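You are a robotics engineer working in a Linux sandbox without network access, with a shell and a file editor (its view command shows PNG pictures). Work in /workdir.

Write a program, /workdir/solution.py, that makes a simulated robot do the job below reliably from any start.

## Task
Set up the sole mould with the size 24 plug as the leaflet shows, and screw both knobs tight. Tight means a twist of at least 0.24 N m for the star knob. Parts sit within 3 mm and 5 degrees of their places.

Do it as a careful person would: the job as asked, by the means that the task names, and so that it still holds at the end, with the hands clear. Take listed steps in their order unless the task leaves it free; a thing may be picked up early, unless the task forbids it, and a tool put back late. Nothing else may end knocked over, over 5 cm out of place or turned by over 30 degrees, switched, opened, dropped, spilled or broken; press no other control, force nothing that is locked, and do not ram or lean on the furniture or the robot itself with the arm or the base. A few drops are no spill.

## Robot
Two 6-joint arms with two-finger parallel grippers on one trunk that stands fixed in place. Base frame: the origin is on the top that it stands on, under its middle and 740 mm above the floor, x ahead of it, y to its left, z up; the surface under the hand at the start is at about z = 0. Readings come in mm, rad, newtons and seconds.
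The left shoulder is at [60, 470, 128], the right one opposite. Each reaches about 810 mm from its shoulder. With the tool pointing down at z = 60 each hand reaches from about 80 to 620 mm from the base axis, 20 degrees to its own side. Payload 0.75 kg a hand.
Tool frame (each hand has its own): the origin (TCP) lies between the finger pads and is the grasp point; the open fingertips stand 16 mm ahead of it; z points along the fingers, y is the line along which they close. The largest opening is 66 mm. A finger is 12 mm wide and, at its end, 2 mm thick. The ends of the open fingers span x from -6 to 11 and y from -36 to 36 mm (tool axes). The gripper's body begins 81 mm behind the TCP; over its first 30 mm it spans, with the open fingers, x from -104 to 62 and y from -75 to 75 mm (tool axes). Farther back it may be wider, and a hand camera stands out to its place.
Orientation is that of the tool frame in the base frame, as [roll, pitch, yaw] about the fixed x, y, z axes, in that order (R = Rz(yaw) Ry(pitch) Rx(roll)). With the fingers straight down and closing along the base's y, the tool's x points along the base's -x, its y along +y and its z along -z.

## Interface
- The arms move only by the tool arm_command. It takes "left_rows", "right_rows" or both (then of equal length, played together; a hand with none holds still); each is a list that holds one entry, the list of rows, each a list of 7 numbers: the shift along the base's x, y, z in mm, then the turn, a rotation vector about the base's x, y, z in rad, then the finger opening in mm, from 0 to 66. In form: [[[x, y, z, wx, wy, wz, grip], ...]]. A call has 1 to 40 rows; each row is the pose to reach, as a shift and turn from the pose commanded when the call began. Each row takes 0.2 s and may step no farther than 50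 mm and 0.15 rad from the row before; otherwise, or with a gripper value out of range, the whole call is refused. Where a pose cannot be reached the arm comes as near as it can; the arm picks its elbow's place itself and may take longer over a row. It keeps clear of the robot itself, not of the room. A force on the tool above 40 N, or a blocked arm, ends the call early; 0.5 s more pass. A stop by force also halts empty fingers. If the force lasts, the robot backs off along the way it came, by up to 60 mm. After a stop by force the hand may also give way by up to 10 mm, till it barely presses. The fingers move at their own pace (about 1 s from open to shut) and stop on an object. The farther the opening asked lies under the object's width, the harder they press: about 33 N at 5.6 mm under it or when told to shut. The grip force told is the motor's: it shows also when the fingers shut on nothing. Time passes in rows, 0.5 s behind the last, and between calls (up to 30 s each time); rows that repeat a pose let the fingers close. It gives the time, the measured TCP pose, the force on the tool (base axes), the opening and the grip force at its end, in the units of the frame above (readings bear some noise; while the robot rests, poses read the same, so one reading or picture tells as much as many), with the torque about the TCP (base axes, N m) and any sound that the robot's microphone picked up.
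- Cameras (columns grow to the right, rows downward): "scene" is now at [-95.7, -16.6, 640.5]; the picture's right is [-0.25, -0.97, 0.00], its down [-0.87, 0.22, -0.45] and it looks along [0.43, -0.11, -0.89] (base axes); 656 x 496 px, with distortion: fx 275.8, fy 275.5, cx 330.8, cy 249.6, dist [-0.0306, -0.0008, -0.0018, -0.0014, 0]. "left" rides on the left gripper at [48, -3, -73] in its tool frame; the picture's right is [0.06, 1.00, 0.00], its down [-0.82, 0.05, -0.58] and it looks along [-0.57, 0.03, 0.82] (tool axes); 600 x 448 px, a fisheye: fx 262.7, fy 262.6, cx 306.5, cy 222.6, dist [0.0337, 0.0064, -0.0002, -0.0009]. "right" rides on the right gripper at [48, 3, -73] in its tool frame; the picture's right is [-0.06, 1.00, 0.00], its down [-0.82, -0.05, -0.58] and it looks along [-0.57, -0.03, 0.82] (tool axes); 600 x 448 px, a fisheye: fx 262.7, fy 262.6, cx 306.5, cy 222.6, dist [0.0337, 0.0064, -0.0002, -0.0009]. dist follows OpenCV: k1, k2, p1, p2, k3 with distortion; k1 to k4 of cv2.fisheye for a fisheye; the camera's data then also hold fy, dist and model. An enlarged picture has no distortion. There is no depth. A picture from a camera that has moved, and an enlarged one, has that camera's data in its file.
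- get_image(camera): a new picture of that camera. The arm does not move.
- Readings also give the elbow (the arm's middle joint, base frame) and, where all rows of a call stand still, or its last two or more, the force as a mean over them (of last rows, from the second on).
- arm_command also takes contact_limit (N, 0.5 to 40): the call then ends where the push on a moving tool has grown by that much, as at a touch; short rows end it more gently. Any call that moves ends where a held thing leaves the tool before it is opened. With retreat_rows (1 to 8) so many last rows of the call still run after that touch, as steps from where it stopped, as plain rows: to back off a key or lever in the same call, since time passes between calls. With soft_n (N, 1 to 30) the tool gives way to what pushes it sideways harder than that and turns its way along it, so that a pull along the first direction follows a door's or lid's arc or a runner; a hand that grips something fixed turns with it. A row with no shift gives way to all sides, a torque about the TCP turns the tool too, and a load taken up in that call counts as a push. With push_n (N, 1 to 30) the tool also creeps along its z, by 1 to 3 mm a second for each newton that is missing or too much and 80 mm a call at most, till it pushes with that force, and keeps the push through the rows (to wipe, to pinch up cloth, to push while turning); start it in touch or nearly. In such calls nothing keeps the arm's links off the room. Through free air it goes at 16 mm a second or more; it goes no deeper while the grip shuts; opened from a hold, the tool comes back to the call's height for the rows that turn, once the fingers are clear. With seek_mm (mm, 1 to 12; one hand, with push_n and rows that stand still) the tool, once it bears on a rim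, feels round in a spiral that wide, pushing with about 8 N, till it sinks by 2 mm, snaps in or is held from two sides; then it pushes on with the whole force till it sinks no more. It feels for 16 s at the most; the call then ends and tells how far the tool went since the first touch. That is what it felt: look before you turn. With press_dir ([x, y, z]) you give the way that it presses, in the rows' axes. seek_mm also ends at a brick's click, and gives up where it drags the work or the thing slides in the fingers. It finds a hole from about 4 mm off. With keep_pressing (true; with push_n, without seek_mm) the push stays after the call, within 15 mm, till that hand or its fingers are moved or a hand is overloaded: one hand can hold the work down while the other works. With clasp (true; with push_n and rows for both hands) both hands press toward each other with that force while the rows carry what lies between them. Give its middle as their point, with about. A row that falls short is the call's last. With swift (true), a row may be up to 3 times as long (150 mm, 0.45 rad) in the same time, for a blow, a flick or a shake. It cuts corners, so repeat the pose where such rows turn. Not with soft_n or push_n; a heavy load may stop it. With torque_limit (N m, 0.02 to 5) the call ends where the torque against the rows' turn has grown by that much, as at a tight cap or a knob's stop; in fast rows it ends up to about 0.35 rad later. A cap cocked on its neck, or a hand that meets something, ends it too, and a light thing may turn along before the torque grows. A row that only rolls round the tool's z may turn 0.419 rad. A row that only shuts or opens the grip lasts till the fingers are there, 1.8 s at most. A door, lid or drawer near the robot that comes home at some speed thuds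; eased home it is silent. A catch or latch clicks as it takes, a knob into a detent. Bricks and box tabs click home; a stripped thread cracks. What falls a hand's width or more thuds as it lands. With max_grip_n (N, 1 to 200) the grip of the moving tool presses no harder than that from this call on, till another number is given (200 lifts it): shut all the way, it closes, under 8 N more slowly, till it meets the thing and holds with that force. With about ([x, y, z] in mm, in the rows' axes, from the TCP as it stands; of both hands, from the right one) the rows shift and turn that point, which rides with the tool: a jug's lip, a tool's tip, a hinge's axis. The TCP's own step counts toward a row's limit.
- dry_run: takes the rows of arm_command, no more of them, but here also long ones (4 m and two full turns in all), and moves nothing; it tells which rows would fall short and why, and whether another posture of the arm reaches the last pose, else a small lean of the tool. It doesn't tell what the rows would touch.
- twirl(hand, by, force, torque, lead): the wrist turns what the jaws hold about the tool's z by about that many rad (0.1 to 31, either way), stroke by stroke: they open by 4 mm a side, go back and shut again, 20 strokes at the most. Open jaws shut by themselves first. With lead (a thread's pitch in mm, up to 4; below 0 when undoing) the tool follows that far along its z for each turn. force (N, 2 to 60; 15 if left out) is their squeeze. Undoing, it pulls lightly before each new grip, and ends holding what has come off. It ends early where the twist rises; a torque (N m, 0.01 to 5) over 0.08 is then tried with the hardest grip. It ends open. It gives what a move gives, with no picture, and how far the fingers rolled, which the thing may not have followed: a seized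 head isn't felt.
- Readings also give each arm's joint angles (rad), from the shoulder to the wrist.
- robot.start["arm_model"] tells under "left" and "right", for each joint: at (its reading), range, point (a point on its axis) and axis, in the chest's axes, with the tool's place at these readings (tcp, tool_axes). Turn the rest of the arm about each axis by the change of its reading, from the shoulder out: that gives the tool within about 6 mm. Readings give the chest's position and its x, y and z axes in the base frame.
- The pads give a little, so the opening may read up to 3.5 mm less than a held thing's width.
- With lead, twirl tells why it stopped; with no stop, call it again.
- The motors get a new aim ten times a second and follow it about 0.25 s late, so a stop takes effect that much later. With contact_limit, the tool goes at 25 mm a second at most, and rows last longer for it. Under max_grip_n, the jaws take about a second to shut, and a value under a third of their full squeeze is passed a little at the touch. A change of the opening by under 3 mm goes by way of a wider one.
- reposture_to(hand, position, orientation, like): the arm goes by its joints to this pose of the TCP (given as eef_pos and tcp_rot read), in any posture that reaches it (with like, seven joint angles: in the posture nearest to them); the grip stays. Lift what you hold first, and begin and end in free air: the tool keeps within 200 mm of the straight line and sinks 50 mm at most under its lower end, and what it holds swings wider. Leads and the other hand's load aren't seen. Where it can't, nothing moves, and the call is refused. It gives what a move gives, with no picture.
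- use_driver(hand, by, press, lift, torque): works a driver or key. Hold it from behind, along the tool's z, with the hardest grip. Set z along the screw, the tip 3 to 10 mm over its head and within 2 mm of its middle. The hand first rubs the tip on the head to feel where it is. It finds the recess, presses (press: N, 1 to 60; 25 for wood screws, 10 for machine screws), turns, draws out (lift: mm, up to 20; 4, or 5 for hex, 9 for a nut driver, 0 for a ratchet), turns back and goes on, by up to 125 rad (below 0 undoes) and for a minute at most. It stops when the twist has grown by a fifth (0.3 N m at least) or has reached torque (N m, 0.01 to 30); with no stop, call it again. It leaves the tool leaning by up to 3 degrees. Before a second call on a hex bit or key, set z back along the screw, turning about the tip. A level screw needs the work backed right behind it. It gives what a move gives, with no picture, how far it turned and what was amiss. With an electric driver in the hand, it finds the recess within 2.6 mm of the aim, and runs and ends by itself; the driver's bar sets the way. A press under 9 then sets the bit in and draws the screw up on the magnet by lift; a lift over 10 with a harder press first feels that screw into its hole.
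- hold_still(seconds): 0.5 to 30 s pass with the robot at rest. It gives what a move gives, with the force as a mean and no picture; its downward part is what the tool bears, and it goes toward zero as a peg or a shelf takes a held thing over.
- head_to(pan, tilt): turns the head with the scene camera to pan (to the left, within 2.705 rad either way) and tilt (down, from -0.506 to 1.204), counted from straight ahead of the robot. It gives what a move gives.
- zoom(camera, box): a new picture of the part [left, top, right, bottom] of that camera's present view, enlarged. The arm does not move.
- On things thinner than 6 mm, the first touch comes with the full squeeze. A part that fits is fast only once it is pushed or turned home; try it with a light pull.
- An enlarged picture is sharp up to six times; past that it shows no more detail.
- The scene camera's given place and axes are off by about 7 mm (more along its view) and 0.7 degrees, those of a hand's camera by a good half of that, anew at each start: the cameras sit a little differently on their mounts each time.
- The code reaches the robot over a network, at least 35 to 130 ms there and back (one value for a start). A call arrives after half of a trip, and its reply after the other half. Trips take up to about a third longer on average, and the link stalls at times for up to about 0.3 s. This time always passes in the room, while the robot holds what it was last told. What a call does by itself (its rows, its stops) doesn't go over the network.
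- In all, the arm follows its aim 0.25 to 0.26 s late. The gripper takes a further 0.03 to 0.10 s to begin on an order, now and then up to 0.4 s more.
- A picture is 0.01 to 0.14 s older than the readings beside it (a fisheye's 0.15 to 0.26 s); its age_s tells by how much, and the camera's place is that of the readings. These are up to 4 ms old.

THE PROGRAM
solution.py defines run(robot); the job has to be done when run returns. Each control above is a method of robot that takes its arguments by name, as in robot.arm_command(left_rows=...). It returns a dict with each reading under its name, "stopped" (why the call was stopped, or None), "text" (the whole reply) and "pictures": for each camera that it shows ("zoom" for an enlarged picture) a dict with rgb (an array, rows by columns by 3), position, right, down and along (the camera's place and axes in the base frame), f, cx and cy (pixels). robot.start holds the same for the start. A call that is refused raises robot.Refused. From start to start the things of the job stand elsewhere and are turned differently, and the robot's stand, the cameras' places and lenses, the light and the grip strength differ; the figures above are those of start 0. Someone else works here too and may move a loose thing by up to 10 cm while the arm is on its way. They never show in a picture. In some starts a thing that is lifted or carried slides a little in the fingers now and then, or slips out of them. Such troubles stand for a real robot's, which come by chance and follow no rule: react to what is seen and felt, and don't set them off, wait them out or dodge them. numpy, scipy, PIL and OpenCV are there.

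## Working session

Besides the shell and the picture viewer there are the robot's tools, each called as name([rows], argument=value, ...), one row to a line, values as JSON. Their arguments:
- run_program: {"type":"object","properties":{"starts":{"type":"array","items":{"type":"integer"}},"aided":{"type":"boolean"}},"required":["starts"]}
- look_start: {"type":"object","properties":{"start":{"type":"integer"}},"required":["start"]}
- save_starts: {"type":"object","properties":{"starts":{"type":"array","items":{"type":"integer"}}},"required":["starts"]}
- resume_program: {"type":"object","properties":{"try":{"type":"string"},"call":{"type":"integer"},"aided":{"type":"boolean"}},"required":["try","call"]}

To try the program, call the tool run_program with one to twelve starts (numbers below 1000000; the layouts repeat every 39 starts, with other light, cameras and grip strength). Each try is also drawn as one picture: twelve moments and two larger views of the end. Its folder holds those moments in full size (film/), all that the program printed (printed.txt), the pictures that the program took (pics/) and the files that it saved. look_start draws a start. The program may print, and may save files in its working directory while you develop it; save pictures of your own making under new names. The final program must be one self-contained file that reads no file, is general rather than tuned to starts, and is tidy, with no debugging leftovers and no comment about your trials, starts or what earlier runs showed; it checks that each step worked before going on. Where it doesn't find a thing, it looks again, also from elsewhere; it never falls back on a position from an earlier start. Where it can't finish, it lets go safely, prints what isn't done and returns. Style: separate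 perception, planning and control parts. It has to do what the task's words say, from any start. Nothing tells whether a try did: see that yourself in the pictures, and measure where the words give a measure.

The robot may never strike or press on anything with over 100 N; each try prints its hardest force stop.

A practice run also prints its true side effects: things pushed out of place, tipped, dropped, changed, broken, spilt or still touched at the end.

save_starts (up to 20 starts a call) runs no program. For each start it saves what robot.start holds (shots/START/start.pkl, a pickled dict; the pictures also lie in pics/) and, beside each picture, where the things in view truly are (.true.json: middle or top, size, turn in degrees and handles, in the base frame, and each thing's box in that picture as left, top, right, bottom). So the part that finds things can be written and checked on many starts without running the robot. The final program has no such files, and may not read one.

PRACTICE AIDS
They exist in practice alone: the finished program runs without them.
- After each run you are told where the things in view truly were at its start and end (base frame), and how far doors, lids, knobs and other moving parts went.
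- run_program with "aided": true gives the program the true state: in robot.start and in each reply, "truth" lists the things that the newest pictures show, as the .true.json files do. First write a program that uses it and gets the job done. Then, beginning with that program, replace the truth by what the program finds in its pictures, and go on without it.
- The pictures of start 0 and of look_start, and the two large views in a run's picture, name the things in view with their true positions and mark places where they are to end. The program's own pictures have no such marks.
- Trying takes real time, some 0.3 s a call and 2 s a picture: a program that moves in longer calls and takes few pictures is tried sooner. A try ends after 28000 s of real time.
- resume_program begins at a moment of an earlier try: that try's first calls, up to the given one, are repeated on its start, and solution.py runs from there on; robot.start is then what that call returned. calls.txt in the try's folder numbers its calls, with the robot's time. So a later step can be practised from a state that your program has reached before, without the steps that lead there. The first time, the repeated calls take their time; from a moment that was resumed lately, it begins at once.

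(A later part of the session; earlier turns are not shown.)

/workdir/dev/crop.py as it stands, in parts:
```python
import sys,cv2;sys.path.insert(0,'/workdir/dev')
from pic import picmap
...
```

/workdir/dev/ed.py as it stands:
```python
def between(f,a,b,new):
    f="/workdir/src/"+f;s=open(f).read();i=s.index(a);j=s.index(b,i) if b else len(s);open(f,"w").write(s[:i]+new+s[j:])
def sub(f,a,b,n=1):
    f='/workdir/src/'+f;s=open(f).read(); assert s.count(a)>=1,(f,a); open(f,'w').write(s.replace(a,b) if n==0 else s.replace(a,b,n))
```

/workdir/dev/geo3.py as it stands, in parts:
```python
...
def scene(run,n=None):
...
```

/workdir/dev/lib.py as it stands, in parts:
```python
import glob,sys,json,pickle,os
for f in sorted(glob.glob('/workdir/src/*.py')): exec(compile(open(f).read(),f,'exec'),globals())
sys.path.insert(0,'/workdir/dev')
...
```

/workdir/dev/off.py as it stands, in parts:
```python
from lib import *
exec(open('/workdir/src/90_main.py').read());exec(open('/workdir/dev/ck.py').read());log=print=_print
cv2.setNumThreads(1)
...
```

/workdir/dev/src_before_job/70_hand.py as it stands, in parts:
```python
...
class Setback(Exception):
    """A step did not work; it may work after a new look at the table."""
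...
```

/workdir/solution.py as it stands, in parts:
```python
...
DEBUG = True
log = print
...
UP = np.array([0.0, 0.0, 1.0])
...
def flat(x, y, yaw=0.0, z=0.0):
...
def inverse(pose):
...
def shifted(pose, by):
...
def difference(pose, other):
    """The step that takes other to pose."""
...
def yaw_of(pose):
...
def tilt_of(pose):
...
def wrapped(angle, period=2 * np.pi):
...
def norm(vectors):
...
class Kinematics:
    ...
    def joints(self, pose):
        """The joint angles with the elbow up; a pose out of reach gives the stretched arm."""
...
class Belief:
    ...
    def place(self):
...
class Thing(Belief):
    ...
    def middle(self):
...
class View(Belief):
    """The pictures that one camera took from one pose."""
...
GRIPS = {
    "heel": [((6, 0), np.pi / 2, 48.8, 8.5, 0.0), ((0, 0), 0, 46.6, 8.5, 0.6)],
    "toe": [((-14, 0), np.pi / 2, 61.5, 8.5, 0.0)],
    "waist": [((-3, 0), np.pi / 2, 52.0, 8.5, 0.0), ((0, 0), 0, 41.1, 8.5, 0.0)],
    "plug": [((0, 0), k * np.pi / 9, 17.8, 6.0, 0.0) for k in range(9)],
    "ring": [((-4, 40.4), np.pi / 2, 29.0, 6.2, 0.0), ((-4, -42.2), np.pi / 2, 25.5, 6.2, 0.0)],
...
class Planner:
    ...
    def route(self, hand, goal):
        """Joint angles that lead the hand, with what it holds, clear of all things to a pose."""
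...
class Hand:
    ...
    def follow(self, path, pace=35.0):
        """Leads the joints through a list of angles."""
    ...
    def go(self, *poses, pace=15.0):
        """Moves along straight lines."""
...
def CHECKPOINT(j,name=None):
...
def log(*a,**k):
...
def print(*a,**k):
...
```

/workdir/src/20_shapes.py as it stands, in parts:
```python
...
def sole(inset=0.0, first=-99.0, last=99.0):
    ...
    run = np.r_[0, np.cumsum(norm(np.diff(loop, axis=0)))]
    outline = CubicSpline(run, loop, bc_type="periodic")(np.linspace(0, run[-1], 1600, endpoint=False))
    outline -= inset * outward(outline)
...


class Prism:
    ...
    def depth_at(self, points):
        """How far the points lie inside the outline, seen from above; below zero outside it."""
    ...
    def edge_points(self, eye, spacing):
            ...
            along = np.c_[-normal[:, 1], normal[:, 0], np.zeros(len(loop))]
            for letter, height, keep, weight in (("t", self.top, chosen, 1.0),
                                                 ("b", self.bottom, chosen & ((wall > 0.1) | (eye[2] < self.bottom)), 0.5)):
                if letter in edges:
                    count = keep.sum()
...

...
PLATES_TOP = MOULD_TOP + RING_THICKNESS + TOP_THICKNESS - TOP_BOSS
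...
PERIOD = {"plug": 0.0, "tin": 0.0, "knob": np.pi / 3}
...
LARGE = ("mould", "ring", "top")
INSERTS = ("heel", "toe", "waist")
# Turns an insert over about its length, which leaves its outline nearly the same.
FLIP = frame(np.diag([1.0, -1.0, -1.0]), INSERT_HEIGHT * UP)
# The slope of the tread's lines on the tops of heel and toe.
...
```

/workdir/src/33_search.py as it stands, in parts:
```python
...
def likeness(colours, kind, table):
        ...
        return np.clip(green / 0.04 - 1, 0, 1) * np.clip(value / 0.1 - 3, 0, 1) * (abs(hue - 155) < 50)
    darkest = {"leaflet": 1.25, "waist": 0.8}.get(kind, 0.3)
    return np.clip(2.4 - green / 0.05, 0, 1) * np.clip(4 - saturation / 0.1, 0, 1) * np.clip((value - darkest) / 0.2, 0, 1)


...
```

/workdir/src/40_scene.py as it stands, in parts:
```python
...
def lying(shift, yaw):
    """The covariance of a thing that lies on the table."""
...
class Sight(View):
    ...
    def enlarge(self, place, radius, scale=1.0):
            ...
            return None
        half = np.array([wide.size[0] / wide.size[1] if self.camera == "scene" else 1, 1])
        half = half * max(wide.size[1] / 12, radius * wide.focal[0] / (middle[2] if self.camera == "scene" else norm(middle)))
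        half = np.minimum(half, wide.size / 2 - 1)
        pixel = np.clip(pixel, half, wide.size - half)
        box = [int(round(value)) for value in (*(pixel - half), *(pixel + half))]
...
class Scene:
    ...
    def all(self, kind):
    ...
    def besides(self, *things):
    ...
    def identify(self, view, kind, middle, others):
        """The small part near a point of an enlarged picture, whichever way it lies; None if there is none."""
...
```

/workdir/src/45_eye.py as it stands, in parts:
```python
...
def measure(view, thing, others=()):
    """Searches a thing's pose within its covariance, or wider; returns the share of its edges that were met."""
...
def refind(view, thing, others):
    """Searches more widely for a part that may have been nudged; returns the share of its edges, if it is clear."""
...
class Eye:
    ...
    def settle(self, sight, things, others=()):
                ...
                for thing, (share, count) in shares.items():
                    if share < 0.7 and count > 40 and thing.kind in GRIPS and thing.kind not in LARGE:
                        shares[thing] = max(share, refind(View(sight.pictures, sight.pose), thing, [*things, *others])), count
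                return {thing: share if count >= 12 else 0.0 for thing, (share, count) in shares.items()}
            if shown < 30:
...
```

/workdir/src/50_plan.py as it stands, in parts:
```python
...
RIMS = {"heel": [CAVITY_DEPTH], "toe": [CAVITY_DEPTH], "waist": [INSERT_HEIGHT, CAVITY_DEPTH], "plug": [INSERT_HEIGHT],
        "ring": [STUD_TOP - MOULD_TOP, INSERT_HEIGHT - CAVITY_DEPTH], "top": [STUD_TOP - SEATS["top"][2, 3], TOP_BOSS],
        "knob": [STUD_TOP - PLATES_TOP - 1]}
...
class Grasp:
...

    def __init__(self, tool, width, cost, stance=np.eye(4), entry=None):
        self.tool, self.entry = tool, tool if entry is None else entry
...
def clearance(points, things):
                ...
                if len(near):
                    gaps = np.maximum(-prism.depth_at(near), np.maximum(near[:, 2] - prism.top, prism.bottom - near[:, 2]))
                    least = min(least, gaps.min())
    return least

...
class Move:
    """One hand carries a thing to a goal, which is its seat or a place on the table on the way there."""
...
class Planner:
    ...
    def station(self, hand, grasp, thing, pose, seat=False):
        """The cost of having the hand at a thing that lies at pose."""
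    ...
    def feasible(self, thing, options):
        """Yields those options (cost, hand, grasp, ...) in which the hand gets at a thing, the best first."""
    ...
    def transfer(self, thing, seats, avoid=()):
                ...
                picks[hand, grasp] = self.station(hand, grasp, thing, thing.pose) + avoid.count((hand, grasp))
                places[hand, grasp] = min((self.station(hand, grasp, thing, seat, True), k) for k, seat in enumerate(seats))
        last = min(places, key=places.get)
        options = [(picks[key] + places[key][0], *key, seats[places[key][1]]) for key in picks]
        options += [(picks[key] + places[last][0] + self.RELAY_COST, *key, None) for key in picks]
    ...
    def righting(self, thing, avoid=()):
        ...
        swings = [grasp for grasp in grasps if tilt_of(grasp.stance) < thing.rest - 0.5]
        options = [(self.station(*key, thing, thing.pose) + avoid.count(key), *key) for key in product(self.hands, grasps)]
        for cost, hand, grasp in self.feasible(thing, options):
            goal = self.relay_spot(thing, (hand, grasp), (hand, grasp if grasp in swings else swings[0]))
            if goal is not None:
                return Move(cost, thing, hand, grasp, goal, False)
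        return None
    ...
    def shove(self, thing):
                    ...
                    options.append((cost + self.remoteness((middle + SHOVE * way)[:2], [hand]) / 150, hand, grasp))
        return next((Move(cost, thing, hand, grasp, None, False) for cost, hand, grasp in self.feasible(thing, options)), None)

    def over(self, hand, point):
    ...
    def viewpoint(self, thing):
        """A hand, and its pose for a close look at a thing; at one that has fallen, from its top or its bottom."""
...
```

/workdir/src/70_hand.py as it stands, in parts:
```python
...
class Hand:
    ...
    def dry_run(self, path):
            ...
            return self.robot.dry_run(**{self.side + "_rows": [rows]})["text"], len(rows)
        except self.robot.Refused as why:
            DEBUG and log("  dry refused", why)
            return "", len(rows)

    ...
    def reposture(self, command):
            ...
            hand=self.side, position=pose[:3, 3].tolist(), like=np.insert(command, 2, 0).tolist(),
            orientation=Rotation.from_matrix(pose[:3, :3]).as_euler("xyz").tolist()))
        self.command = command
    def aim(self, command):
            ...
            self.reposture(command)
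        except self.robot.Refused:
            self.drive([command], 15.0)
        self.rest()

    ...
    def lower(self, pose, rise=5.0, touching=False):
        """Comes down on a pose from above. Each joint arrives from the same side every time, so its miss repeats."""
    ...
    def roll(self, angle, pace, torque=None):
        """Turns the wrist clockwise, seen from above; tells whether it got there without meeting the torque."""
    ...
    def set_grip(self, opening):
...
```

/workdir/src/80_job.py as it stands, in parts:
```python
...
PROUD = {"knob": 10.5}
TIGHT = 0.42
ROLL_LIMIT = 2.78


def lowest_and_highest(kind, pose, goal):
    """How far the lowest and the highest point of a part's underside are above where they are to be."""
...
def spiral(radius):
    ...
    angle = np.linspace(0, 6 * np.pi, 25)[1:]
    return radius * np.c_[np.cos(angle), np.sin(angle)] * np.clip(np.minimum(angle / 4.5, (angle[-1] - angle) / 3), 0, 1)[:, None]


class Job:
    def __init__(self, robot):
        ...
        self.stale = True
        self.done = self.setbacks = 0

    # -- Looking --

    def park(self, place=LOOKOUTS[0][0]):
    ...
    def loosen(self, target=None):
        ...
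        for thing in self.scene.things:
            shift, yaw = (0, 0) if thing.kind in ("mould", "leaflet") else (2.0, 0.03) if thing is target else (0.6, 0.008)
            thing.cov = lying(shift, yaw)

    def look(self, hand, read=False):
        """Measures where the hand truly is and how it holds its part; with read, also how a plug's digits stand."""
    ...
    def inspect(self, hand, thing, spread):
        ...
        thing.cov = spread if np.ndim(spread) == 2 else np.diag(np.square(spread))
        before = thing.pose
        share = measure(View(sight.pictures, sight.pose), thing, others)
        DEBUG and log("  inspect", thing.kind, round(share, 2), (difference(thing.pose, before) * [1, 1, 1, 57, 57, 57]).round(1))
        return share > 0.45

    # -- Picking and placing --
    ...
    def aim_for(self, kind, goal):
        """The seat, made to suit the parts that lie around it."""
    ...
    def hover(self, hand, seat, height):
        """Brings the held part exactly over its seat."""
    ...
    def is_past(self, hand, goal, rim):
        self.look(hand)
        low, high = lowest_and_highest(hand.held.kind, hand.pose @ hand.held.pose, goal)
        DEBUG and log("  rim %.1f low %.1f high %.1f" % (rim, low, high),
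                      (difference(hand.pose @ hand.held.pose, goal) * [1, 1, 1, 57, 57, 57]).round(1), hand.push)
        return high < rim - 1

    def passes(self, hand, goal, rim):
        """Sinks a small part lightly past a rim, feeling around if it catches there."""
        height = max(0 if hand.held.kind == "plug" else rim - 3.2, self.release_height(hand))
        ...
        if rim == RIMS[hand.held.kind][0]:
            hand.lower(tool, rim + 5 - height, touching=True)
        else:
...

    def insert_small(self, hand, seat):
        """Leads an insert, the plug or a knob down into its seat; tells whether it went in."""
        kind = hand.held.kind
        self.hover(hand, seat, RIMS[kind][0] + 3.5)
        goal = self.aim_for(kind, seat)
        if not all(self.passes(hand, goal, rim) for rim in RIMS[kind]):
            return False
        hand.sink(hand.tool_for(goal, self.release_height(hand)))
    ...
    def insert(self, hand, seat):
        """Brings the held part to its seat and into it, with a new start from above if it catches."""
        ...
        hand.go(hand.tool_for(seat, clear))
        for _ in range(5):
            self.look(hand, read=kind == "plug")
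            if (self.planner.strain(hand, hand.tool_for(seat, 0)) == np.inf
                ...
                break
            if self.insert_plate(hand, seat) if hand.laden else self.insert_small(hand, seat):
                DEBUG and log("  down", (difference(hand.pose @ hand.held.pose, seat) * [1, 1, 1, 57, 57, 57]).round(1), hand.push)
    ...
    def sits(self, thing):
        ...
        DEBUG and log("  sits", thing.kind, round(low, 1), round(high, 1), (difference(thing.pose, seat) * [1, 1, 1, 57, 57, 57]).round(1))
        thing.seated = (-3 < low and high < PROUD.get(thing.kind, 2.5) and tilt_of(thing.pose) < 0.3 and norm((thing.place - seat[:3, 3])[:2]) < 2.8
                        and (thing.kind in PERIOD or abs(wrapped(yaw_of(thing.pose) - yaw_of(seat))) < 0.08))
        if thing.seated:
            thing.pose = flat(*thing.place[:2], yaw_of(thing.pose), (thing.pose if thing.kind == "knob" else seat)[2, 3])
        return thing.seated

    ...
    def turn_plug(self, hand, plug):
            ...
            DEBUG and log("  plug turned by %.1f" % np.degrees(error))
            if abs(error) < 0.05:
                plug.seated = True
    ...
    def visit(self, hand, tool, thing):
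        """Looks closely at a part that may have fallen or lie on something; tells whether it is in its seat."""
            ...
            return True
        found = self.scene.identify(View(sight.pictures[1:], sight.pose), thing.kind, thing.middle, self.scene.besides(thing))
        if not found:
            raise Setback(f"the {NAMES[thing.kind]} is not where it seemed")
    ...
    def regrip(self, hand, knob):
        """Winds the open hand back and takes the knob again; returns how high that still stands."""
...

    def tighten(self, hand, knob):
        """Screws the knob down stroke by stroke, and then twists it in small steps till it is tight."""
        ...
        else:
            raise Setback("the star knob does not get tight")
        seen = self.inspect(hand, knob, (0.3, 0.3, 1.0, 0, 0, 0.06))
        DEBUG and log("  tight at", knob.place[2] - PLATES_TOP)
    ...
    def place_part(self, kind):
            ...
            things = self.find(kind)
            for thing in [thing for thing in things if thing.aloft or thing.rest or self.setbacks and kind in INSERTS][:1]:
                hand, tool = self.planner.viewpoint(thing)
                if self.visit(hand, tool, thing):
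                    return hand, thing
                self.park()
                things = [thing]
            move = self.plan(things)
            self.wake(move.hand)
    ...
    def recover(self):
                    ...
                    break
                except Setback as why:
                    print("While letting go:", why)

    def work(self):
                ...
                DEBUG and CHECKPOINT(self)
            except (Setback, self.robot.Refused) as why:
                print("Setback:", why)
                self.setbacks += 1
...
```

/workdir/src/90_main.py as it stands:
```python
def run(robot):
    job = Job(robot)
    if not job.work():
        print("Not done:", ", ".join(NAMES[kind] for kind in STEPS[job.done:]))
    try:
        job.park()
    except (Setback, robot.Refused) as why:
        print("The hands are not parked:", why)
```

```bash
cd /workdir; cat > /tmp/e.py <<'EOF'
import sys; sys.path.insert(0,'/workdir/dev')
from ed import *
sub('20_shapes.py','''            for letter, height, keep, weight in (("t", self.top, chosen, 1.0),
                                                 ("b", self.bottom, chosen & ((wall > 0.1) | (eye[2] < self.bottom)), 0.5)):
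''','''            low = chosen & ((wall > 0.1) | (eye[2] < self.bottom))
            for letter, height, keep, weight in (("t", self.top, chosen, 1.0), ("b", self.bottom, low, 0.5)):
''')
sub('33_search.py','''    darkest = {"leaflet": 1.25, "waist": 0.8}.get(kind, 0.3)
    return np.clip(2.4 - green / 0.05, 0, 1) * np.clip(4 - saturation / 0.1, 0, 1) * np.clip((value - darkest) / 0.2, 0, 1)
''','''    bright = (value - {"leaflet": 1.25, "waist": 0.8}.get(kind, 0.3)) / 0.2
    return np.clip(2.4 - green / 0.05, 0, 1) * np.clip(4 - saturation / 0.1, 0, 1) * np.clip(bright, 0, 1)
''')
sub('40_scene.py','''        half = np.array([wide.size[0] / wide.size[1] if self.camera == "scene" else 1, 1])
        half = half * max(wide.size[1] / 12, radius * wide.focal[0] / (middle[2] if self.camera == "scene" else norm(middle)))
        half = np.minimum(half, wide.size / 2 - 1)
''','''        aspect, distance = (wide.size[0] / wide.size[1], middle[2]) if self.camera == "scene" else (1, norm(middle))
        half = np.array([aspect, 1]) * max(wide.size[1] / 12, radius * wide.focal[0] / distance)
        half = np.minimum(half, wide.size / 2 - 1)
''')
sub('45_eye.py','''                        shares[thing] = max(share, refind(View(sight.pictures, sight.pose), thing, [*things, *others])), count
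''','''                        found = refind(View(sight.pictures, sight.pose), thing, [*things, *others])
                        shares[thing] = max(share, found), count
''')
sub('50_plan.py','''                    gaps = np.maximum(-prism.depth_at(near), np.maximum(near[:, 2] - prism.top, prism.bottom - near[:, 2]))
                    least = min(least, gaps.min())
''','''                    gaps = np.max([-prism.depth_at(near), near[:, 2] - prism.top, prism.bottom - near[:, 2]], 0)
                    least = min(least, gaps.min())
''')
sub('50_plan.py','''                places[hand, grasp] = min((self.station(hand, grasp, thing, seat, True), k) for k, seat in enumerate(seats))
''','''                places[hand, grasp] = min((self.station(hand, grasp, thing, seat, True), k)
                                          for k, seat in enumerate(seats))
''')
sub('50_plan.py','''        options = [(self.station(*key, thing, thing.pose) + avoid.count(key), *key) for key in product(self.hands, grasps)]
''','''        options = [(self.station(*key, thing, thing.pose) + avoid.count(key), *key)
                   for key in product(self.hands, grasps)]
''')
sub('50_plan.py','''        return next((Move(cost, thing, hand, grasp, None, False) for cost, hand, grasp in self.feasible(thing, options)), None)
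''','''        for cost, hand, grasp in self.feasible(thing, options):
            return Move(cost, thing, hand, grasp, None, False)
        return None
''')
sub('80_job.py','''    return radius * np.c_[np.cos(angle), np.sin(angle)] * np.clip(np.minimum(angle / 4.5, (angle[-1] - angle) / 3), 0, 1)[:, None]
''','''    share = np.clip(np.minimum(angle / 4.5, (angle[-1] - angle) / 3), 0, 1)
    return radius * share[:, None] * np.c_[np.cos(angle), np.sin(angle)]
''')
sub('80_job.py','''            shift, yaw = (0, 0) if thing.kind in ("mould", "leaflet") else (2.0, 0.03) if thing is target else (0.6, 0.008)
            thing.cov = lying(shift, yaw)
''','''            fixed = thing.kind in ("mould", "leaflet")
            thing.cov = lying(0, 0) if fixed else lying(2.0, 0.03) if thing is target else lying(0.6, 0.008)
''')
sub('80_job.py','''        thing.seated = (-3 < low and high < PROUD.get(thing.kind, 2.5) and tilt_of(thing.pose) < 0.3 and norm((thing.place - seat[:3, 3])[:2]) < 2.8
                        and (thing.kind in PERIOD or abs(wrapped(yaw_of(thing.pose) - yaw_of(seat))) < 0.08))
        if thing.seated:
            thing.pose = flat(*thing.place[:2], yaw_of(thing.pose), (thing.pose if thing.kind == "knob" else seat)[2, 3])
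''','''        level = -3 < low and high < PROUD.get(thing.kind, 2.5) and tilt_of(thing.pose) < 0.3
        straight = thing.kind in PERIOD or abs(wrapped(yaw_of(thing.pose) - yaw_of(seat))) < 0.08
        thing.seated = level and straight and norm((thing.place - seat[:3, 3])[:2]) < 2.8
        if thing.seated:
            height = (thing.pose if thing.kind == "knob" else seat)[2, 3]
            thing.pose = flat(*thing.place[:2], yaw_of(thing.pose), height)
''')
sub('80_job.py','''        found = self.scene.identify(View(sight.pictures[1:], sight.pose), thing.kind, thing.middle, self.scene.besides(thing))
''','''        view = View(sight.pictures[1:], sight.pose)
        found = self.scene.identify(view, thing.kind, thing.middle, self.scene.besides(thing))
''')
between('80_job.py','    def tighten(self, hand, knob):','        else:\n            raise Setback("the star knob does not get tight")','''    def stroke(self, hand, pace):
        """Turns the gripped knob till the wrist is wound up, in small steps once it resists.

        Tells whether it has borne the tight twist at two readings in a row.
        """
        free = hand.roll(ROLL_LIMIT - 0.3 - hand.arm.sense * hand.joints[5], pace, torque=0.15)
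        twists = [0.0, hand.twist]
        while (min(twists[-2:]) < TIGHT and (not free or twists[-1] > 0.15)
               and hand.arm.sense * hand.command[5] < ROLL_LIMIT + 0.15):
            hand.roll(0.05 if twists[-1] < TIGHT else 0.005, 0.1)
            twists.append(hand.twist)
        DEBUG and log("  stroke", free, np.round(twists, 2), hand.opening, hand.push)
        return min(twists[-2:]) >= TIGHT

    def tighten(self, hand, knob):
        """Screws the knob down stroke by stroke, and checks that it has come to bear on the plate."""
        for _ in range(14):
            height = self.regrip(hand, knob)
            grip, before = inverse(hand.pose) @ knob.pose, hand.joints[5]
            tight = self.stroke(hand, 0.3 if height > 1.9 else 0.13)
            DEBUG and log("  from %.1f turned %.2f" % (height, abs(hand.joints[5] - before)))
            level = max(PLATES_TOP, knob.place[2] - LEAD * abs(hand.joints[5] - before))
            knob.pose = flat(*knob.place[:2], yaw_of(hand.pose @ grip), level)
            hand.set_grip(50)
            if tight:
                break
''')
sub('80_job.py','''TIGHT = 0.42
ROLL_LIMIT = 2.78
''','''# The twist that is read on a tight knob, in N m: what is asked, plus the wrist's friction and a margin.
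TIGHT = 0.42
# How far a knob sinks for each radian, and how far the wrist is wound either way.
LEAD, ROLL_LIMIT = 0.2, 2.78
''')
sub('80_job.py','''            for thing in [thing for thing in things if thing.aloft or thing.rest or self.setbacks and kind in INSERTS][:1]:
                hand, tool = self.planner.viewpoint(thing)
                if self.visit(hand, tool, thing):
                    return hand, thing
                self.park()
                things = [thing]
''','''            doubtful = [thing for thing in things if thing.aloft or thing.rest or (self.setbacks and kind in INSERTS)]
            if doubtful:
                things = doubtful[:1]
                hand, tool = self.planner.viewpoint(things[0])
                if self.visit(hand, tool, things[0]):
                    return hand, things[0]
                self.park()
''')
sub('80_job.py','''        before = thing.pose
        share = measure(View(sight.pictures, sight.pose), thing, others)
        DEBUG and log("  inspect", thing.kind, round(share, 2), (difference(thing.pose, before) * [1, 1, 1, 57, 57, 57]).round(1))
        return share > 0.45
''','''        share = measure(View(sight.pictures, sight.pose), thing, others)
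        DEBUG and log("  inspect", thing.kind, round(share, 2))
        return share > 0.45
''')
sub('70_hand.py','''        except self.robot.Refused as why:
            DEBUG and log("  dry refused", why)
''','''        except self.robot.Refused:
            DEBUG and log("  dry refused")
''')
# knob hover
sub('80_job.py','''    def passes(self, hand, goal, rim):
        """Sinks a small part lightly past a rim, feeling around if it catches there."""''','''    def passes(self, hand, goal, rim, start):
        """Sinks a small part lightly past a rim, feeling around if it catches there; the first from a height start."""''')
sub('80_job.py','hand.lower(tool, rim + 5 - height, touching=True)','hand.lower(tool, start - height, touching=True)')
sub('80_job.py','''    def insert_small(self, hand, seat):
        """Leads an insert, the plug or a knob down into its seat; tells whether it went in."""
        kind = hand.held.kind
        self.hover(hand, seat, RIMS[kind][0] + 3.5)
        goal = self.aim_for(kind, seat)
        if not all(self.passes(hand, goal, rim) for rim in RIMS[kind]):
''','''    def insert_small(self, hand, seat, attempt):
        """Leads an insert, the plug or a knob down into its seat; tells whether it went in."""
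        kind = hand.held.kind
        height = RIMS[kind][0] + (5.0 if kind == "knob" else 3.5) + min(attempt, 3)
        self.hover(hand, seat, height)
        goal = self.aim_for(kind, seat)
        if not all(self.passes(hand, goal, rim, height + 1.5) for rim in RIMS[kind]):
''')
sub('80_job.py','''        for _ in range(5):
            self.look(hand, read=kind == "plug")''','''        for attempt in range(5):
            self.look(hand, read=kind == "plug")''')
sub('80_job.py','self.insert_small(hand, seat):','self.insert_small(hand, seat, attempt):')
sub('80_job.py','if abs(error) < 0.05:','if abs(error) < 0.045:')
EOF
python3 /tmp/e.py
cat > dev/final.py <<'EOF'
import ast,glob,sys,re
s=''.join(open(f).read() for f in sorted(glob.glob('/workdir/src/*.py')) if 'debug' not in f)
drop=set()
for n in ast.walk(ast.parse(s)):
    if isinstance(n,ast.Expr) and isinstance(n.value,ast.BoolOp) and getattr(n.value.values[0],'id','')=='DEBUG':
        drop|=set(range(n.lineno,n.end_lineno+1))
s=''.join(l for k,l in enumerate(s.splitlines(True),1) if k not in drop)
s=re.sub(r'\n{4,}','\n\n\n',s).rstrip()+'\n'
out=sys.argv[1] if len(sys.argv)>1 else '/workdir/solution.py'
open(out,'w').write(s)
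t=ast.parse(s)
for k,l in enumerate(s.splitlines(),1):
    if len(l)>120: print('long',k,len(l))
    if re.search(r'DEBUG|\blog\(|CHECKPOINT|truth',l.replace('np.log(','')): print('debug',k,l)
for f in ast.walk(t):
    if isinstance(f,ast.FunctionDef):
        st={n.id for n in ast.walk(f) if isinstance(n,ast.Name) and isinstance(n.ctx,ast.Store)}|{a.arg for a in f.args.args}|{n.name for n in ast.walk(f) if isinstance(n,ast.ExceptHandler) and n.name}
        ld={n.id for n in ast.walk(f) if isinstance(n,ast.Name) and isinstance(n.ctx,ast.Load)}
        if st-ld-{'_','self'}: print('unused in',f.name,st-ld-{'_','self'})
names=[n.name for n in ast.walk(t) if isinstance(n,(ast.FunctionDef,ast.ClassDef))]+[n.id for a in t.body if isinstance(a,ast.Assign) for x in a.targets for n in ast.walk(x) if isinstance(n,ast.Name)]+[n.attr for n in ast.walk(t) if isinstance(n,ast.Attribute) and isinstance(n.ctx,ast.Store)]
used={n.id for n in ast.walk(t) if isinstance(n,ast.Name) and isinstance(n.ctx,ast.Load)}|{n.attr for n in ast.walk(t) if isinstance(n,ast.Attribute) and isinstance(n.ctx,ast.Load)}
print('never used',set(names)-used-{'run','__init__'})
import builtins
defined=set(names)|set(dir(builtins))|{n.id for n in ast.walk(t) if isinstance(n,ast.Name) and isinstance(n.ctx,ast.Store)}|{a.arg for n in ast.walk(t) if isinstance(n,ast.arguments) for a in n.args+[x for x in (n.vararg,n.kwarg) if x]}|{'np','cv2','re','product','CubicSpline','Rotation','why'}
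print('undefined',{n.id for n in ast.walk(t) if isinstance(n,ast.Name)}-defined)
print(len(s.splitlines()),'lines')
EOF
python3 dev/final.py /tmp/final.py; head -30 /tmp/final.py
```

```text
unused in edge_points {'eye', 'spacing'}
unused in hides {'eye', 'margin'}
unused in is_past {'low'}
never used set()
undefined set()
2567 lines
"""Sets up the sole mould: heel and toe, waist, size 24 plug, ring plate, top plate, two knobs.

The file has four parts: geometry (frames, the arms, the shapes of the parts), perception, planning and
control. Lengths are in mm, angles in rad. Poses are 4 x 4 matrices in the world frame, which is the base
frame as the scene camera sees it, levelled on the table top.
"""
import re
from itertools import product

import cv2
import numpy as np
from scipy.interpolate import CubicSpline
from scipy.spatial.transform import Rotation


class Setback(Exception):
    """A step did not work; it may work after a new look at the table."""


# ======================================================================================================
# Geometry
# ======================================================================================================

UP = np.array([0.0, 0.0, 1.0])


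def turn(vector):
    return cv2.Rodrigues(np.asarray(vector, float))[0]
```

```bash
cd /workdir; cat > /tmp/e.py <<'EOF'
import sys; sys.path.insert(0,'/workdir/dev')
from ed import *
sub('20_shapes.py','''INSERTS = ("heel", "toe", "waist")
''','''INSERTS = ("heel", "toe", "waist")
SMALL = (*INSERTS, "plug", "knob")
''')
sub('45_eye.py','thing.kind in GRIPS and thing.kind not in LARGE:','thing.kind in SMALL:')
sub('80_job.py','''        low, high = lowest_and_highest(hand.held.kind, hand.pose @ hand.held.pose, goal)
        DEBUG and log("  rim %.1f low %.1f high %.1f" % (rim, low, high),
                      (difference(hand.pose @ hand.held.pose, goal) * [1, 1, 1, 57, 57, 57]).round(1), hand.push)
        return high < rim - 1
''','''        DEBUG and log("  rim %.1f low %.1f high %.1f" % (rim, *lowest_and_highest(hand.held.kind, hand.pose @ hand.held.pose, goal)),
                      (difference(hand.pose @ hand.held.pose, goal) * [1, 1, 1, 57, 57, 57]).round(1), hand.push)
        return lowest_and_highest(hand.held.kind, hand.pose @ hand.held.pose, goal)[1] < rim - 1
''')
sub('80_job.py','''        self.done = self.setbacks = 0
''','''        self.done = self.setbacks = 0
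        # A fit to a picture that shows nothing of use ends in one of the last three.
        self.troubles = (Setback, robot.Refused, ValueError, IndexError, cv2.error)
''')
sub('80_job.py','''                except Setback as why:
                    print("While letting go:", why)''','''                except self.troubles as why:
                    DEBUG and TRACE()
                    print("While letting go:", why)''')
sub('80_job.py','''            except (Setback, self.robot.Refused) as why:
''','''            except self.troubles as why:
                DEBUG and TRACE()
''')
sub('90_main.py','except (Setback, robot.Refused) as why:','except job.troubles as why:')
EOF
python3 /tmp/e.py
cat >> dev/ck.py <<'EOF'

def TRACE():
    import sys,traceback
    if not isinstance(sys.exc_info()[1],Setback): print('EXC',repr(sys.exc_info()[1]));log(traceback.format_exc())
EOF
cat > dev/recheck.py <<'EOF'

_tighten=Job.tighten;_work=Job.work;KN=[]
def _t(j,hand,knob):
    _tighten(j,hand,knob);KN.append((hand,knob,hand.pose))
def _w(j):
    ok=_work(j)
    if ok:
        hand,knob,pose=KN[0];j.park();log('RECHECK')
        hand.grip=50;hand.follow(j.planner.route(hand,pose));hand.go(shifted(pose,-52*UP))
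        try: _tighten(j,hand,knob)
        except Setback as e: log('RECHECK',e)
    return ok
Job.tighten=_t;Job.work=_w
EOF
python3 dev/final.py /tmp/final.py; dev/build.sh dev/ck.py dev/recheck.py; grep -c RESUME solution.py; python3 -c "exec(open('solution.py').read())"
```

```text
unused in edge_points {'eye', 'spacing'}
unused in hides {'eye', 'margin'}
never used set()
undefined set()
2569 lines
0
```

run_program(starts=[39,41,42,44,45,46,47,48,49,51,52,53], aided=true)

```text
start 39: the program ran to its end; ended at 298 s after 253 calls; force stops 0; side effects: none; picture: runs/054_start39/film.png
truly, at the start (base frame, mm): heel insert middle [117.0, -73.0, 8.0], turned -141.0 degrees; waist insert middle [257.0, 147.0, 8.0], turned 8.0 degrees; toe insert middle [79.0, 221.0, 8.0], turned 75.0 degrees; size plug middle [126.0, -267.0, 8.0], turned -141.0 degrees; ring plate middle [437.0, 267.0, 7.0], turned -6.0 degrees; top plate middle [338.0, -398.0, 22.0], turned -77.0 degrees; star knob middle [135.0, -171.0, 14.0], turned -150.0 degrees; star knob middle [184.0, -254.0, 14.0], turned -93.0 degrees; mould leaflet middle [512.0, -33.0, 133.0], turned -90.0 degrees; size plug middle [155.0, -380.0, 8.0], turned -90.0 degrees; size plug middle [210.0, -410.0, 8.0], turned -90.0 degrees
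truly, at the end (base frame, mm): heel insert middle [117.0, -73.0, 8.0], turned -141.0 degrees; waist insert middle [257.0, 147.0, 8.0], turned 8.0 degrees; toe insert middle [79.0, 221.0, 8.0], turned 75.0 degrees; size plug middle [126.0, -267.0, 8.0], turned -141.0 degrees; ring plate middle [437.0, 267.0, 7.0], turned -6.0 degrees; top plate middle [338.0, -398.0, 22.0], turned -77.0 degrees; star knob middle [135.0, -171.0, 14.0], turned -150.0 degrees; star knob middle [184.0, -254.0, 14.0], turned -93.0 degrees; size plug middle [210.0, -410.0, 8.0], turned -90.0 degrees; size plug middle [155.0, -380.0, 8.0], turned -90.0 degrees; sealed wax tin middle [545.0, -470.0, 30.0], turned -78.0 degrees
  32 Setback: the right camera does not show the fingers
  63 Setback: the right camera does not show the fingers
  94 Setback: the right camera does not show the fingers
 125 Setback: the right camera does not show the fingers
 156 Setback: the right camera does not show the fingers
 187 Setback: the right camera does not show the fingers
 218 Setback: the right camera does not show the fingers
 249 Setback: the right camera does not show the fingers
 251 Not done: heel insert, toe insert, waist insert, size 24 plug, ring plate, top plate, star knob, star knob

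start 41: the program ran to its end; ended at 1142 s after 893 calls; force stops 0; side effects: none; picture: runs/054_start41/film.png
truly, at the start (base frame, mm): heel insert middle [168.0, 269.0, 8.0], turned 59.0 degrees; waist insert middle [74.0, 321.0, 8.0], turned -78.0 degrees; toe insert middle [206.0, 134.0, 8.0], turned -176.0 degrees; size plug middle [207.0, -328.0, 8.0], turned 72.0 degrees; ring plate middle [429.0, 199.0, 7.0], turned 67.0 degrees; top plate middle [448.0, -440.0, 22.0], turned 180.0 degrees; star knob middle [316.0, -252.0, 14.0], turned 174.0 degrees; star knob middle [483.0, -237.0, 14.0], turned 114.0 degrees; mould leaflet middle [634.0, -70.0, 133.0], turned -90.0 degrees; size plug middle [255.0, -380.0, 8.0], turned -90.0 degrees; size plug middle [310.0, -410.0, 8.0], turned -90.0 degrees
truly, at the end (base frame, mm): heel insert middle [364.0, -15.0, 26.0], turned -90.0 degrees; waist insert middle [363.0, -61.0, 26.0], turned -90.0 degrees; toe insert middle [365.0, -114.0, 26.0], turned -90.0 degrees; size plug middle [363.0, -60.0, 26.0], turned -91.0 degrees; ring plate middle [365.0, -70.0, 33.0], turned -90.0 degrees; top plate middle [365.0, -69.0, 59.0], turned -90.0 degrees; star knob middle [402.0, -156.0, 62.0], turned 132.0 degrees; star knob middle [328.0, 16.0, 62.0], turned 42.0 degrees; size plug middle [310.0, -410.0, 8.0], turned -90.0 degrees; size plug middle [255.0, -380.0, 8.0], turned -90.0 degrees
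 220 Setback: the right arm was stopped: stopped in row 9 (right hand): the held thing left the tool; the commanded
 244 Setback: the waist insert is not where it seemed

start 42: the program ran to its end; ended at 1117 s after 904 calls; force stops 0; side effects: none; picture: runs/054_start42/film.png
truly, at the start (base frame, mm): heel insert middle [137.0, -94.0, 8.0], turned 144.0 degrees; waist insert middle [215.0, -42.0, 8.0], turned 172.0 degrees; toe insert middle [267.0, 187.0, 8.0], turned 67.0 degrees; size plug middle [91.0, -347.0, 8.0], turned 2.0 degrees; ring plate middle [291.0, 376.0, 7.0], turned -25.0 degrees; top plate middle [406.0, -382.0, 22.0], turned -143.0 degrees; star knob middle [371.0, -219.0, 14.0], turned -77.0 degrees; star knob middle [97.0, -218.0, 14.0], turned -69.0 degrees; mould leaflet middle [525.0, 38.0, 133.0], turned -90.0 degrees; size plug middle [205.0, -330.0, 8.0], turned -90.0 degrees; size plug middle [260.0, -360.0, 8.0], turned -90.0 degrees
truly, at the end (base frame, mm): heel insert middle [315.0, 35.0, 26.0], turned -91.0 degrees; waist insert middle [314.0, -9.0, 26.0], turned -91.0 degrees; toe insert middle [315.0, -64.0, 26.0], turned -90.0 degrees; size plug middle [315.0, -8.0, 26.0], turned -89.0 degrees; ring plate middle [315.0, -20.0, 33.0], turned -90.0 degrees; top plate middle [315.0, -19.0, 59.0], turned -90.0 degrees; star knob middle [278.0, 66.0, 62.0], turned -167.0 degrees; star knob middle [352.0, -106.0, 61.0], turned -111.0 degrees; size plug middle [260.0, -360.0, 8.0], turned -90.0 degrees; size plug middle [205.0, -330.0, 8.0], turned -90.0 degrees; sealed wax tin middle [595.0, -420.0, 30.0], turned -78.0 degrees
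 331 Setback: the size 24 plug does not go in

start 44: the program ran to its end; ended at 1027 s after 821 calls; force stops 0; side effects: none; picture: runs/054_start44/film.png
truly, at the start (base frame, mm): heel insert middle [165.0, 14.0, 8.0], turned 140.0 degrees; waist insert middle [302.0, 319.0, 8.0], turned -2.0 degrees; toe insert middle [240.0, 517.0, 8.0], turned -157.0 degrees; size plug middle [254.0, -201.0, 8.0], turned -30.0 degrees; ring plate middle [500.0, 368.0, 7.0], turned -10.0 degrees; top plate middle [457.0, -343.0, 22.0], turned 119.0 degrees; star knob middle [110.0, -129.0, 14.0], turned -53.0 degrees; star knob middle [150.0, -331.0, 14.0], turned 159.0 degrees; size plug middle [310.0, -310.0, 8.0], turned -90.0 degrees; size plug middle [255.0, -280.0, 8.0], turned -90.0 degrees; sealed wax tin middle [645.0, -370.0, 30.0], turned -78.0 degrees
truly, at the end (base frame, mm): heel insert middle [364.0, 84.0, 26.0], turned -91.0 degrees; waist insert middle [363.0, 39.0, 26.0], turned -90.0 degrees; toe insert middle [364.0, -14.0, 26.0], turned -90.0 degrees; size plug middle [364.0, 40.0, 26.0], turned -91.0 degrees; ring plate middle [365.0, 30.0, 33.0], turned -90.0 degrees; top plate middle [365.0, 31.0, 59.0], turned -90.0 degrees; star knob middle [402.0, -56.0, 61.0], turned -82.0 degrees; star knob middle [328.0, 116.0, 62.0], turned 73.0 degrees; size plug middle [310.0, -310.0, 8.0], turned -90.0 degrees; size plug middle [255.0, -280.0, 8.0], turned -90.0 degrees
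 167 Setback: the left arm was stopped: stopped in row 7 (left hand): the held thing left the tool; the commanded p

start 45: the program ran to its end; ended at 1091 s after 880 calls; force stops 0; side effects: none; picture: runs/054_start45/film.png
truly, at the start (base frame, mm): heel insert middle [202.0, 101.0, 8.0], turned 41.0 degrees; waist insert middle [184.0, 257.0, 8.0], turned 178.0 degrees; toe insert middle [230.0, 522.0, 8.0], turned 175.0 degrees; size plug middle [87.0, -358.0, 8.0], turned 14.0 degrees; ring plate middle [459.0, 413.0, 7.0], turned 34.0 degrees; top plate middle [438.0, -311.0, 22.0], turned 105.0 degrees; star knob middle [180.0, -74.0, 14.0], turned 43.0 degrees; star knob middle [393.0, -137.0, 14.0], turned -104.0 degrees; sealed wax tin middle [595.0, -370.0, 30.0], turned -78.0 degrees; size plug middle [260.0, -310.0, 8.0], turned -90.0 degrees; size plug middle [205.0, -280.0, 8.0], turned -90.0 degrees
truly, at the end (base frame, mm): heel insert middle [314.0, 84.0, 26.0], turned -90.0 degrees; waist insert middle [313.0, 40.0, 26.0], turned -91.0 degrees; toe insert middle [314.0, -14.0, 26.0], turned -90.0 degrees; size plug middle [314.0, 40.0, 26.0], turned -89.0 degrees; ring plate middle [315.0, 31.0, 33.0], turned -90.0 degrees; top plate middle [314.0, 30.0, 59.0], turned -90.0 degrees; star knob middle [352.0, -56.0, 61.0], turned -51.0 degrees; star knob middle [278.0, 116.0, 62.0], turned 135.0 degrees; size plug middle [260.0, -310.0, 8.0], turned -90.0 degrees; size plug middle [205.0, -280.0, 8.0], turned -90.0 degrees; sealed wax tin middle [595.0, -370.0, 30.0], turned -78.0 degrees
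 156 Setback: the waist insert is not where it was

start 46: the program ran to its end; ended at 947 s after 764 calls; force stops 0; side effects: none; picture: runs/054_start46/film.png
truly, at the start (base frame, mm): heel insert middle [209.0, 2.0, 8.0], turned -138.0 degrees; waist insert middle [237.0, 170.0, 8.0], turned 169.0 degrees; toe insert middle [117.0, 240.0, 8.0], turned -161.0 degrees; size plug middle [133.0, 13.0, 8.0], turned -50.0 degrees; ring plate middle [374.0, 404.0, 7.0], turned -18.0 degrees; top plate middle [422.0, -311.0, 22.0], turned -96.0 degrees; star knob middle [252.0, -368.0, 14.0], turned 128.0 degrees; star knob middle [449.0, -148.0, 14.0], turned -2.0 degrees; mould leaflet middle [616.0, 144.0, 133.0], turned -93.0 degrees; size plug middle [255.0, -280.0, 8.0], turned -90.0 degrees; size plug middle [310.0, -310.0, 8.0], turned -90.0 degrees
truly, at the end (base frame, mm): heel insert middle [364.0, 84.0, 26.0], turned -91.0 degrees; waist insert middle [363.0, 41.0, 26.0], turned -89.0 degrees; toe insert middle [365.0, -14.0, 26.0], turned -90.0 degrees; size plug middle [364.0, 42.0, 26.0], turned -90.0 degrees; ring plate middle [364.0, 30.0, 33.0], turned -90.0 degrees; top plate middle [365.0, 31.0, 59.0], turned -90.0 degrees; star knob middle [402.0, -56.0, 61.0], turned 128.0 degrees; star knob middle [328.0, 116.0, 62.0], turned -109.0 degrees; size plug middle [310.0, -310.0, 8.0], turned -90.0 degrees; size plug middle [255.0, -280.0, 8.0], turned -90.0 degrees

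start 47: the program ran to its end; ended at 663 s after 548 calls; force stops 0; side effects: none; picture: runs/054_start47/film.png
truly, at the start (base frame, mm): heel insert middle [197.0, -150.0, 8.0], turned 30.0 degrees; waist insert middle [467.0, 119.0, 8.0], turned 39.0 degrees; toe insert middle [105.0, 150.0, 8.0], turned 157.0 degrees; size plug middle [106.0, -281.0, 8.0], turned -7.0 degrees; ring plate middle [356.0, 338.0, 7.0], turned -32.0 degrees; top plate middle [337.0, -535.0, 22.0], turned -158.0 degrees; star knob middle [228.0, -18.0, 14.0], turned -13.0 degrees; star knob middle [435.0, -227.0, 14.0], turned 80.0 degrees; mould leaflet middle [620.0, -8.0, 133.0], turned -89.0 degrees; size plug middle [255.0, -380.0, 8.0], turned -90.0 degrees; size plug middle [310.0, -410.0, 8.0], turned -90.0 degrees
truly, at the end (base frame, mm): heel insert middle [364.0, -16.0, 26.0], turned -90.0 degrees; waist insert middle [363.0, -61.0, 26.0], turned -90.0 degrees; toe insert middle [364.0, -115.0, 26.0], turned -90.0 degrees; size plug middle [364.0, -60.0, 26.0], turned -91.0 degrees; ring plate middle [373.0, -65.0, 53.0], turned -85.0 degrees; top plate middle [337.0, -535.0, 22.0], turned -158.0 degrees; star knob middle [228.0, -18.0, 14.0], turned -13.0 degrees; star knob middle [435.0, -227.0, 14.0], turned 80.0 degrees; size plug middle [310.0, -410.0, 8.0], turned -90.0 degrees; size plug middle [255.0, -380.0, 8.0], turned -90.0 degrees; sealed wax tin middle [645.0, -470.0, 30.0], turned -78.0 degrees
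 178 Setback: the waist insert is not where it was
 344 Setback: the ring plate does not go in
 345 While letting go: the left arm was stopped: stopped in row 4 (left hand): the held thing left the tool; the co
 385 Setback: the right arm was stopped: stopped in row 6 (right hand): the held thing left the tool; the commanded
 409 Setback: the ring plate is out of reach
 428 Setback: the ring plate is out of reach
 448 Setback: the ring plate is out of reach
 468 Setback: the ring plate is out of reach
 504 Setback: the right arm was stopped: stopped in row 7 (right hand): the held thing left the tool; the commanded
 544 Setback: the right arm was stopped: stopped in row 7 (right hand): the held thing left the tool; the commanded
 546 Not done: ring plate, top plate, star knob, star knob

start 48: the program ran to its end; ended at 1292 s after 1023 calls; force stops 0; side effects: none; picture: runs/054_start48/film.png
truly, at the start (base frame, mm): heel insert middle [159.0, 135.0, 8.0], turned -58.0 degrees; waist insert middle [163.0, 2.0, 8.0], turned 43.0 degrees; toe insert middle [433.0, 373.0, 8.0], turned 70.0 degrees; size plug middle [374.0, -308.0, 8.0], turned -8.0 degrees; ring plate middle [381.0, 199.0, 7.0], turned 176.0 degrees; top plate middle [127.0, -221.0, 22.0], turned 135.0 degrees; star knob middle [477.0, -24.0, 14.0], turned -69.0 degrees; star knob middle [298.0, -482.0, 14.0], turned 150.0 degrees; mould leaflet middle [634.0, -70.0, 133.0], turned -90.0 degrees; size plug middle [255.0, -380.0, 8.0], turned -90.0 degrees
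truly, at the end (base frame, mm): ring plate middle [365.0, -70.0, 33.0], turned -90.0 degrees; top plate middle [365.0, -69.0, 59.0], turned -90.0 degrees; star knob middle [328.0, 16.0, 62.0], turned -47.0 degrees; star knob middle [402.0, -156.0, 61.0], turned 67.0 degrees; size plug middle [310.0, -410.0, 8.0], turned -90.0 degrees; size plug middle [255.0, -380.0, 8.0], turned -90.0 degrees
 296 Setback: the ring plate has slipped
 413 Setback: the top plate has slipped
 832 Setback: the star knob does not go in

start 49: the program ran to its end; ended at 1084 s after 889 calls; force stops 0; side effects: none; picture: runs/054_start49/film.png
truly, at the start (base frame, mm): heel insert middle [60.0, 107.0, 8.0], turned 16.0 degrees; waist insert middle [234.0, 52.0, 8.0], turned -128.0 degrees; toe insert middle [305.0, 245.0, 8.0], turned -80.0 degrees; size plug middle [466.0, -361.0, 8.0], turned 7.0 degrees; ring plate middle [429.0, 187.0, 7.0], turned -97.0 degrees; top plate middle [175.0, -158.0, 22.0], turned -95.0 degrees; star knob middle [286.0, -322.0, 14.0], turned 117.0 degrees; star knob middle [467.0, -505.0, 14.0], turned 66.0 degrees; mould leaflet middle [630.0, -90.0, 133.0], turned -91.0 degrees; size plug middle [255.0, -380.0, 8.0], turned -90.0 degrees; size plug middle [310.0, -410.0, 8.0], turned -90.0 degrees
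truly, at the end (base frame, mm): heel insert middle [364.0, -16.0, 26.0], turned -90.0 degrees; waist insert middle [363.0, -61.0, 26.0], turned -90.0 degrees; toe insert middle [365.0, -115.0, 26.0], turned -90.0 degrees; size plug middle [364.0, -60.0, 26.0], turned -90.0 degrees; ring plate middle [365.0, -70.0, 33.0], turned -90.0 degrees; top plate middle [365.0, -69.0, 59.0], turned -90.0 degrees; star knob middle [402.0, -156.0, 62.0], turned 11.0 degrees; star knob middle [328.0, 16.0, 62.0], turned 73.0 degrees; size plug middle [310.0, -410.0, 8.0], turned -90.0 degrees; size plug middle [255.0, -380.0, 8.0], turned -90.0 degrees
 287 Setback: the ring plate is not where it was
 453 Setback: the star knob has slipped

start 51: the program ran to its end; ended at 702 s after 604 calls; force stops 0; side effects: none; picture: runs/054_start51/film.png
truly, at the start (base frame, mm): heel insert middle [219.0, 134.0, 8.0], turned 13.0 degrees; waist insert middle [487.0, 93.0, 8.0], turned 24.0 degrees; toe insert middle [324.0, 220.0, 8.0], turned -97.0 degrees; size plug middle [223.0, -240.0, 8.0], turned -165.0 degrees; ring plate middle [321.0, 426.0, 7.0], turned 24.0 degrees; top plate middle [449.0, -217.0, 22.0], turned -97.0 degrees; star knob middle [168.0, -294.0, 14.0], turned -172.0 degrees; star knob middle [296.0, -169.0, 14.0], turned -17.0 degrees; size plug middle [310.0, -310.0, 8.0], turned -90.0 degrees; size plug middle [255.0, -280.0, 8.0], turned -90.0 degrees; sealed wax tin middle [645.0, -370.0, 30.0], turned -78.0 degrees
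truly, at the end (base frame, mm): heel insert middle [364.0, 84.0, 26.0], turned -90.0 degrees; waist insert middle [364.0, 39.0, 26.0], turned -90.0 degrees; toe insert middle [364.0, -14.0, 26.0], turned -90.0 degrees; size plug middle [364.0, 40.0, 26.0], turned -92.0 degrees; ring plate middle [375.0, 32.0, 53.0], turned -97.0 degrees; top plate middle [449.0, -217.0, 22.0], turned -97.0 degrees; star knob middle [168.0, -294.0, 14.0], turned -172.0 degrees; star knob middle [296.0, -169.0, 14.0], turned -17.0 degrees; size plug middle [310.0, -310.0, 8.0], turned -90.0 degrees; size plug middle [255.0, -280.0, 8.0], turned -90.0 degrees
 332 Setback: the left arm was stopped: stopped (left hand): the held thing left the tool; the commanded pose is no
 372 Setback: the left arm was stopped: stopped in row 6 (left hand): the held thing left the tool; the commanded p
 410 Setback: the left arm was stopped: stopped in row 6 (left hand): the held thing left the tool; the commanded p
 448 Setback: the left arm was stopped: stopped in row 7 (left hand): the held thing left the tool; the commanded p
 486 Setback: the left arm was stopped: stopped in row 7 (left hand): the held thing left the tool; the commanded p
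 524 Setback: the left arm was stopped: stopped in row 7 (left hand): the held thing left the tool; the commanded p
 562 Setback: the left arm was stopped: stopped in row 6 (left hand): the held thing left the tool; the commanded p
 600 Setback: the right arm was stopped: stopped in row 7 (right hand): the held thing left the tool; the commanded
 602 Not done: ring plate, top plate, star knob, star knob

start 52: the program ran to its end; ended at 934 s after 741 calls; force stops 0; side effects: none; picture: runs/054_start52/film.png
truly, at the start (base frame, mm): heel insert middle [209.0, -94.0, 8.0], turned 29.0 degrees; waist insert middle [295.0, 107.0, 8.0], turned -154.0 degrees; toe insert middle [281.0, 336.0, 8.0], turned 143.0 degrees; size plug middle [226.0, -318.0, 8.0], turned -155.0 degrees; ring plate middle [547.0, 292.0, 7.0], turned 91.0 degrees; top plate middle [443.0, -328.0, 22.0], turned -95.0 degrees; star knob middle [256.0, -223.0, 14.0], turned 139.0 degrees; star knob middle [219.0, 81.0, 14.0], turned 112.0 degrees; mould leaflet middle [634.0, -70.0, 133.0], turned -90.0 degrees; size plug middle [255.0, -380.0, 8.0], turned -90.0 degrees; size plug middle [310.0, -410.0, 8.0], turned -90.0 degrees
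truly, at the end (base frame, mm): ring plate middle [365.0, -70.0, 33.0], turned -90.0 degrees; top plate middle [365.0, -69.0, 59.0], turned -90.0 degrees; star knob middle [402.0, -156.0, 62.0], turned 72.0 degrees; star knob middle [328.0, 16.0, 62.0], turned 43.0 degrees; size plug middle [310.0, -410.0, 8.0], turned -90.0 degrees; size plug middle [255.0, -380.0, 8.0], turned -90.0 degrees
 433 Setback: the star knob is not where it was

start 53: the program ran to its end; ended at 543 s after 448 calls; force stops 0; side effects: none; picture: runs/054_start53/film.png
truly, at the start (base frame, mm): heel insert middle [60.0, 103.0, 8.0], turned -180.0 degrees; waist insert middle [247.0, 56.0, 8.0], turned 121.0 degrees; toe insert middle [338.0, 342.0, 8.0], turned -118.0 degrees; size plug middle [242.0, -197.0, 8.0], turned 32.0 degrees; ring plate middle [406.0, 186.0, 7.0], turned 175.0 degrees; top plate middle [437.0, -363.0, 22.0], turned 82.0 degrees; star knob middle [222.0, -76.0, 14.0], turned -34.0 degrees; star knob middle [120.0, -323.0, 14.0], turned -61.0 degrees; size plug middle [310.0, -410.0, 8.0], turned -90.0 degrees; size plug middle [255.0, -380.0, 8.0], turned -90.0 degrees; sealed wax tin middle [645.0, -470.0, 30.0], turned -78.0 degrees
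truly, at the end (base frame, mm): heel insert middle [364.0, -15.0, 26.0], turned -90.0 degrees; waist insert middle [364.0, -59.0, 26.0], turned -89.0 degrees; toe insert middle [365.0, -114.0, 26.0], turned -91.0 degrees; ring plate middle [382.0, -28.0, 50.0], turned -91.0 degrees; top plate middle [437.0, -363.0, 22.0], turned 82.0 degrees; star knob middle [222.0, -76.0, 14.0], turned -34.0 degrees; star knob middle [120.0, -323.0, 14.0], turned -61.0 degrees; size plug middle [310.0, -410.0, 8.0], turned -90.0 degrees; size plug middle [255.0, -380.0, 8.0], turned -90.0 degrees; sealed wax tin middle [645.0, -470.0, 30.0], turned -78.0 degrees
 311 Setback: the left arm was stopped: stopped in row 17 (left hand): the held thing left the tool; the commanded 
 334 Setback: the ring plate is out of reach
 353 Setback: the ring plate is out of reach
 372 Setback: the ring plate is out of reach
 391 Setback: the ring plate is out of reach
 410 Setback: the ring plate is out of reach
 429 Setback: the ring plate is out of reach
 448 Setback: the ring plate is out of reach
 448 Not done: ring plate, top plate, star knob, star knob
```

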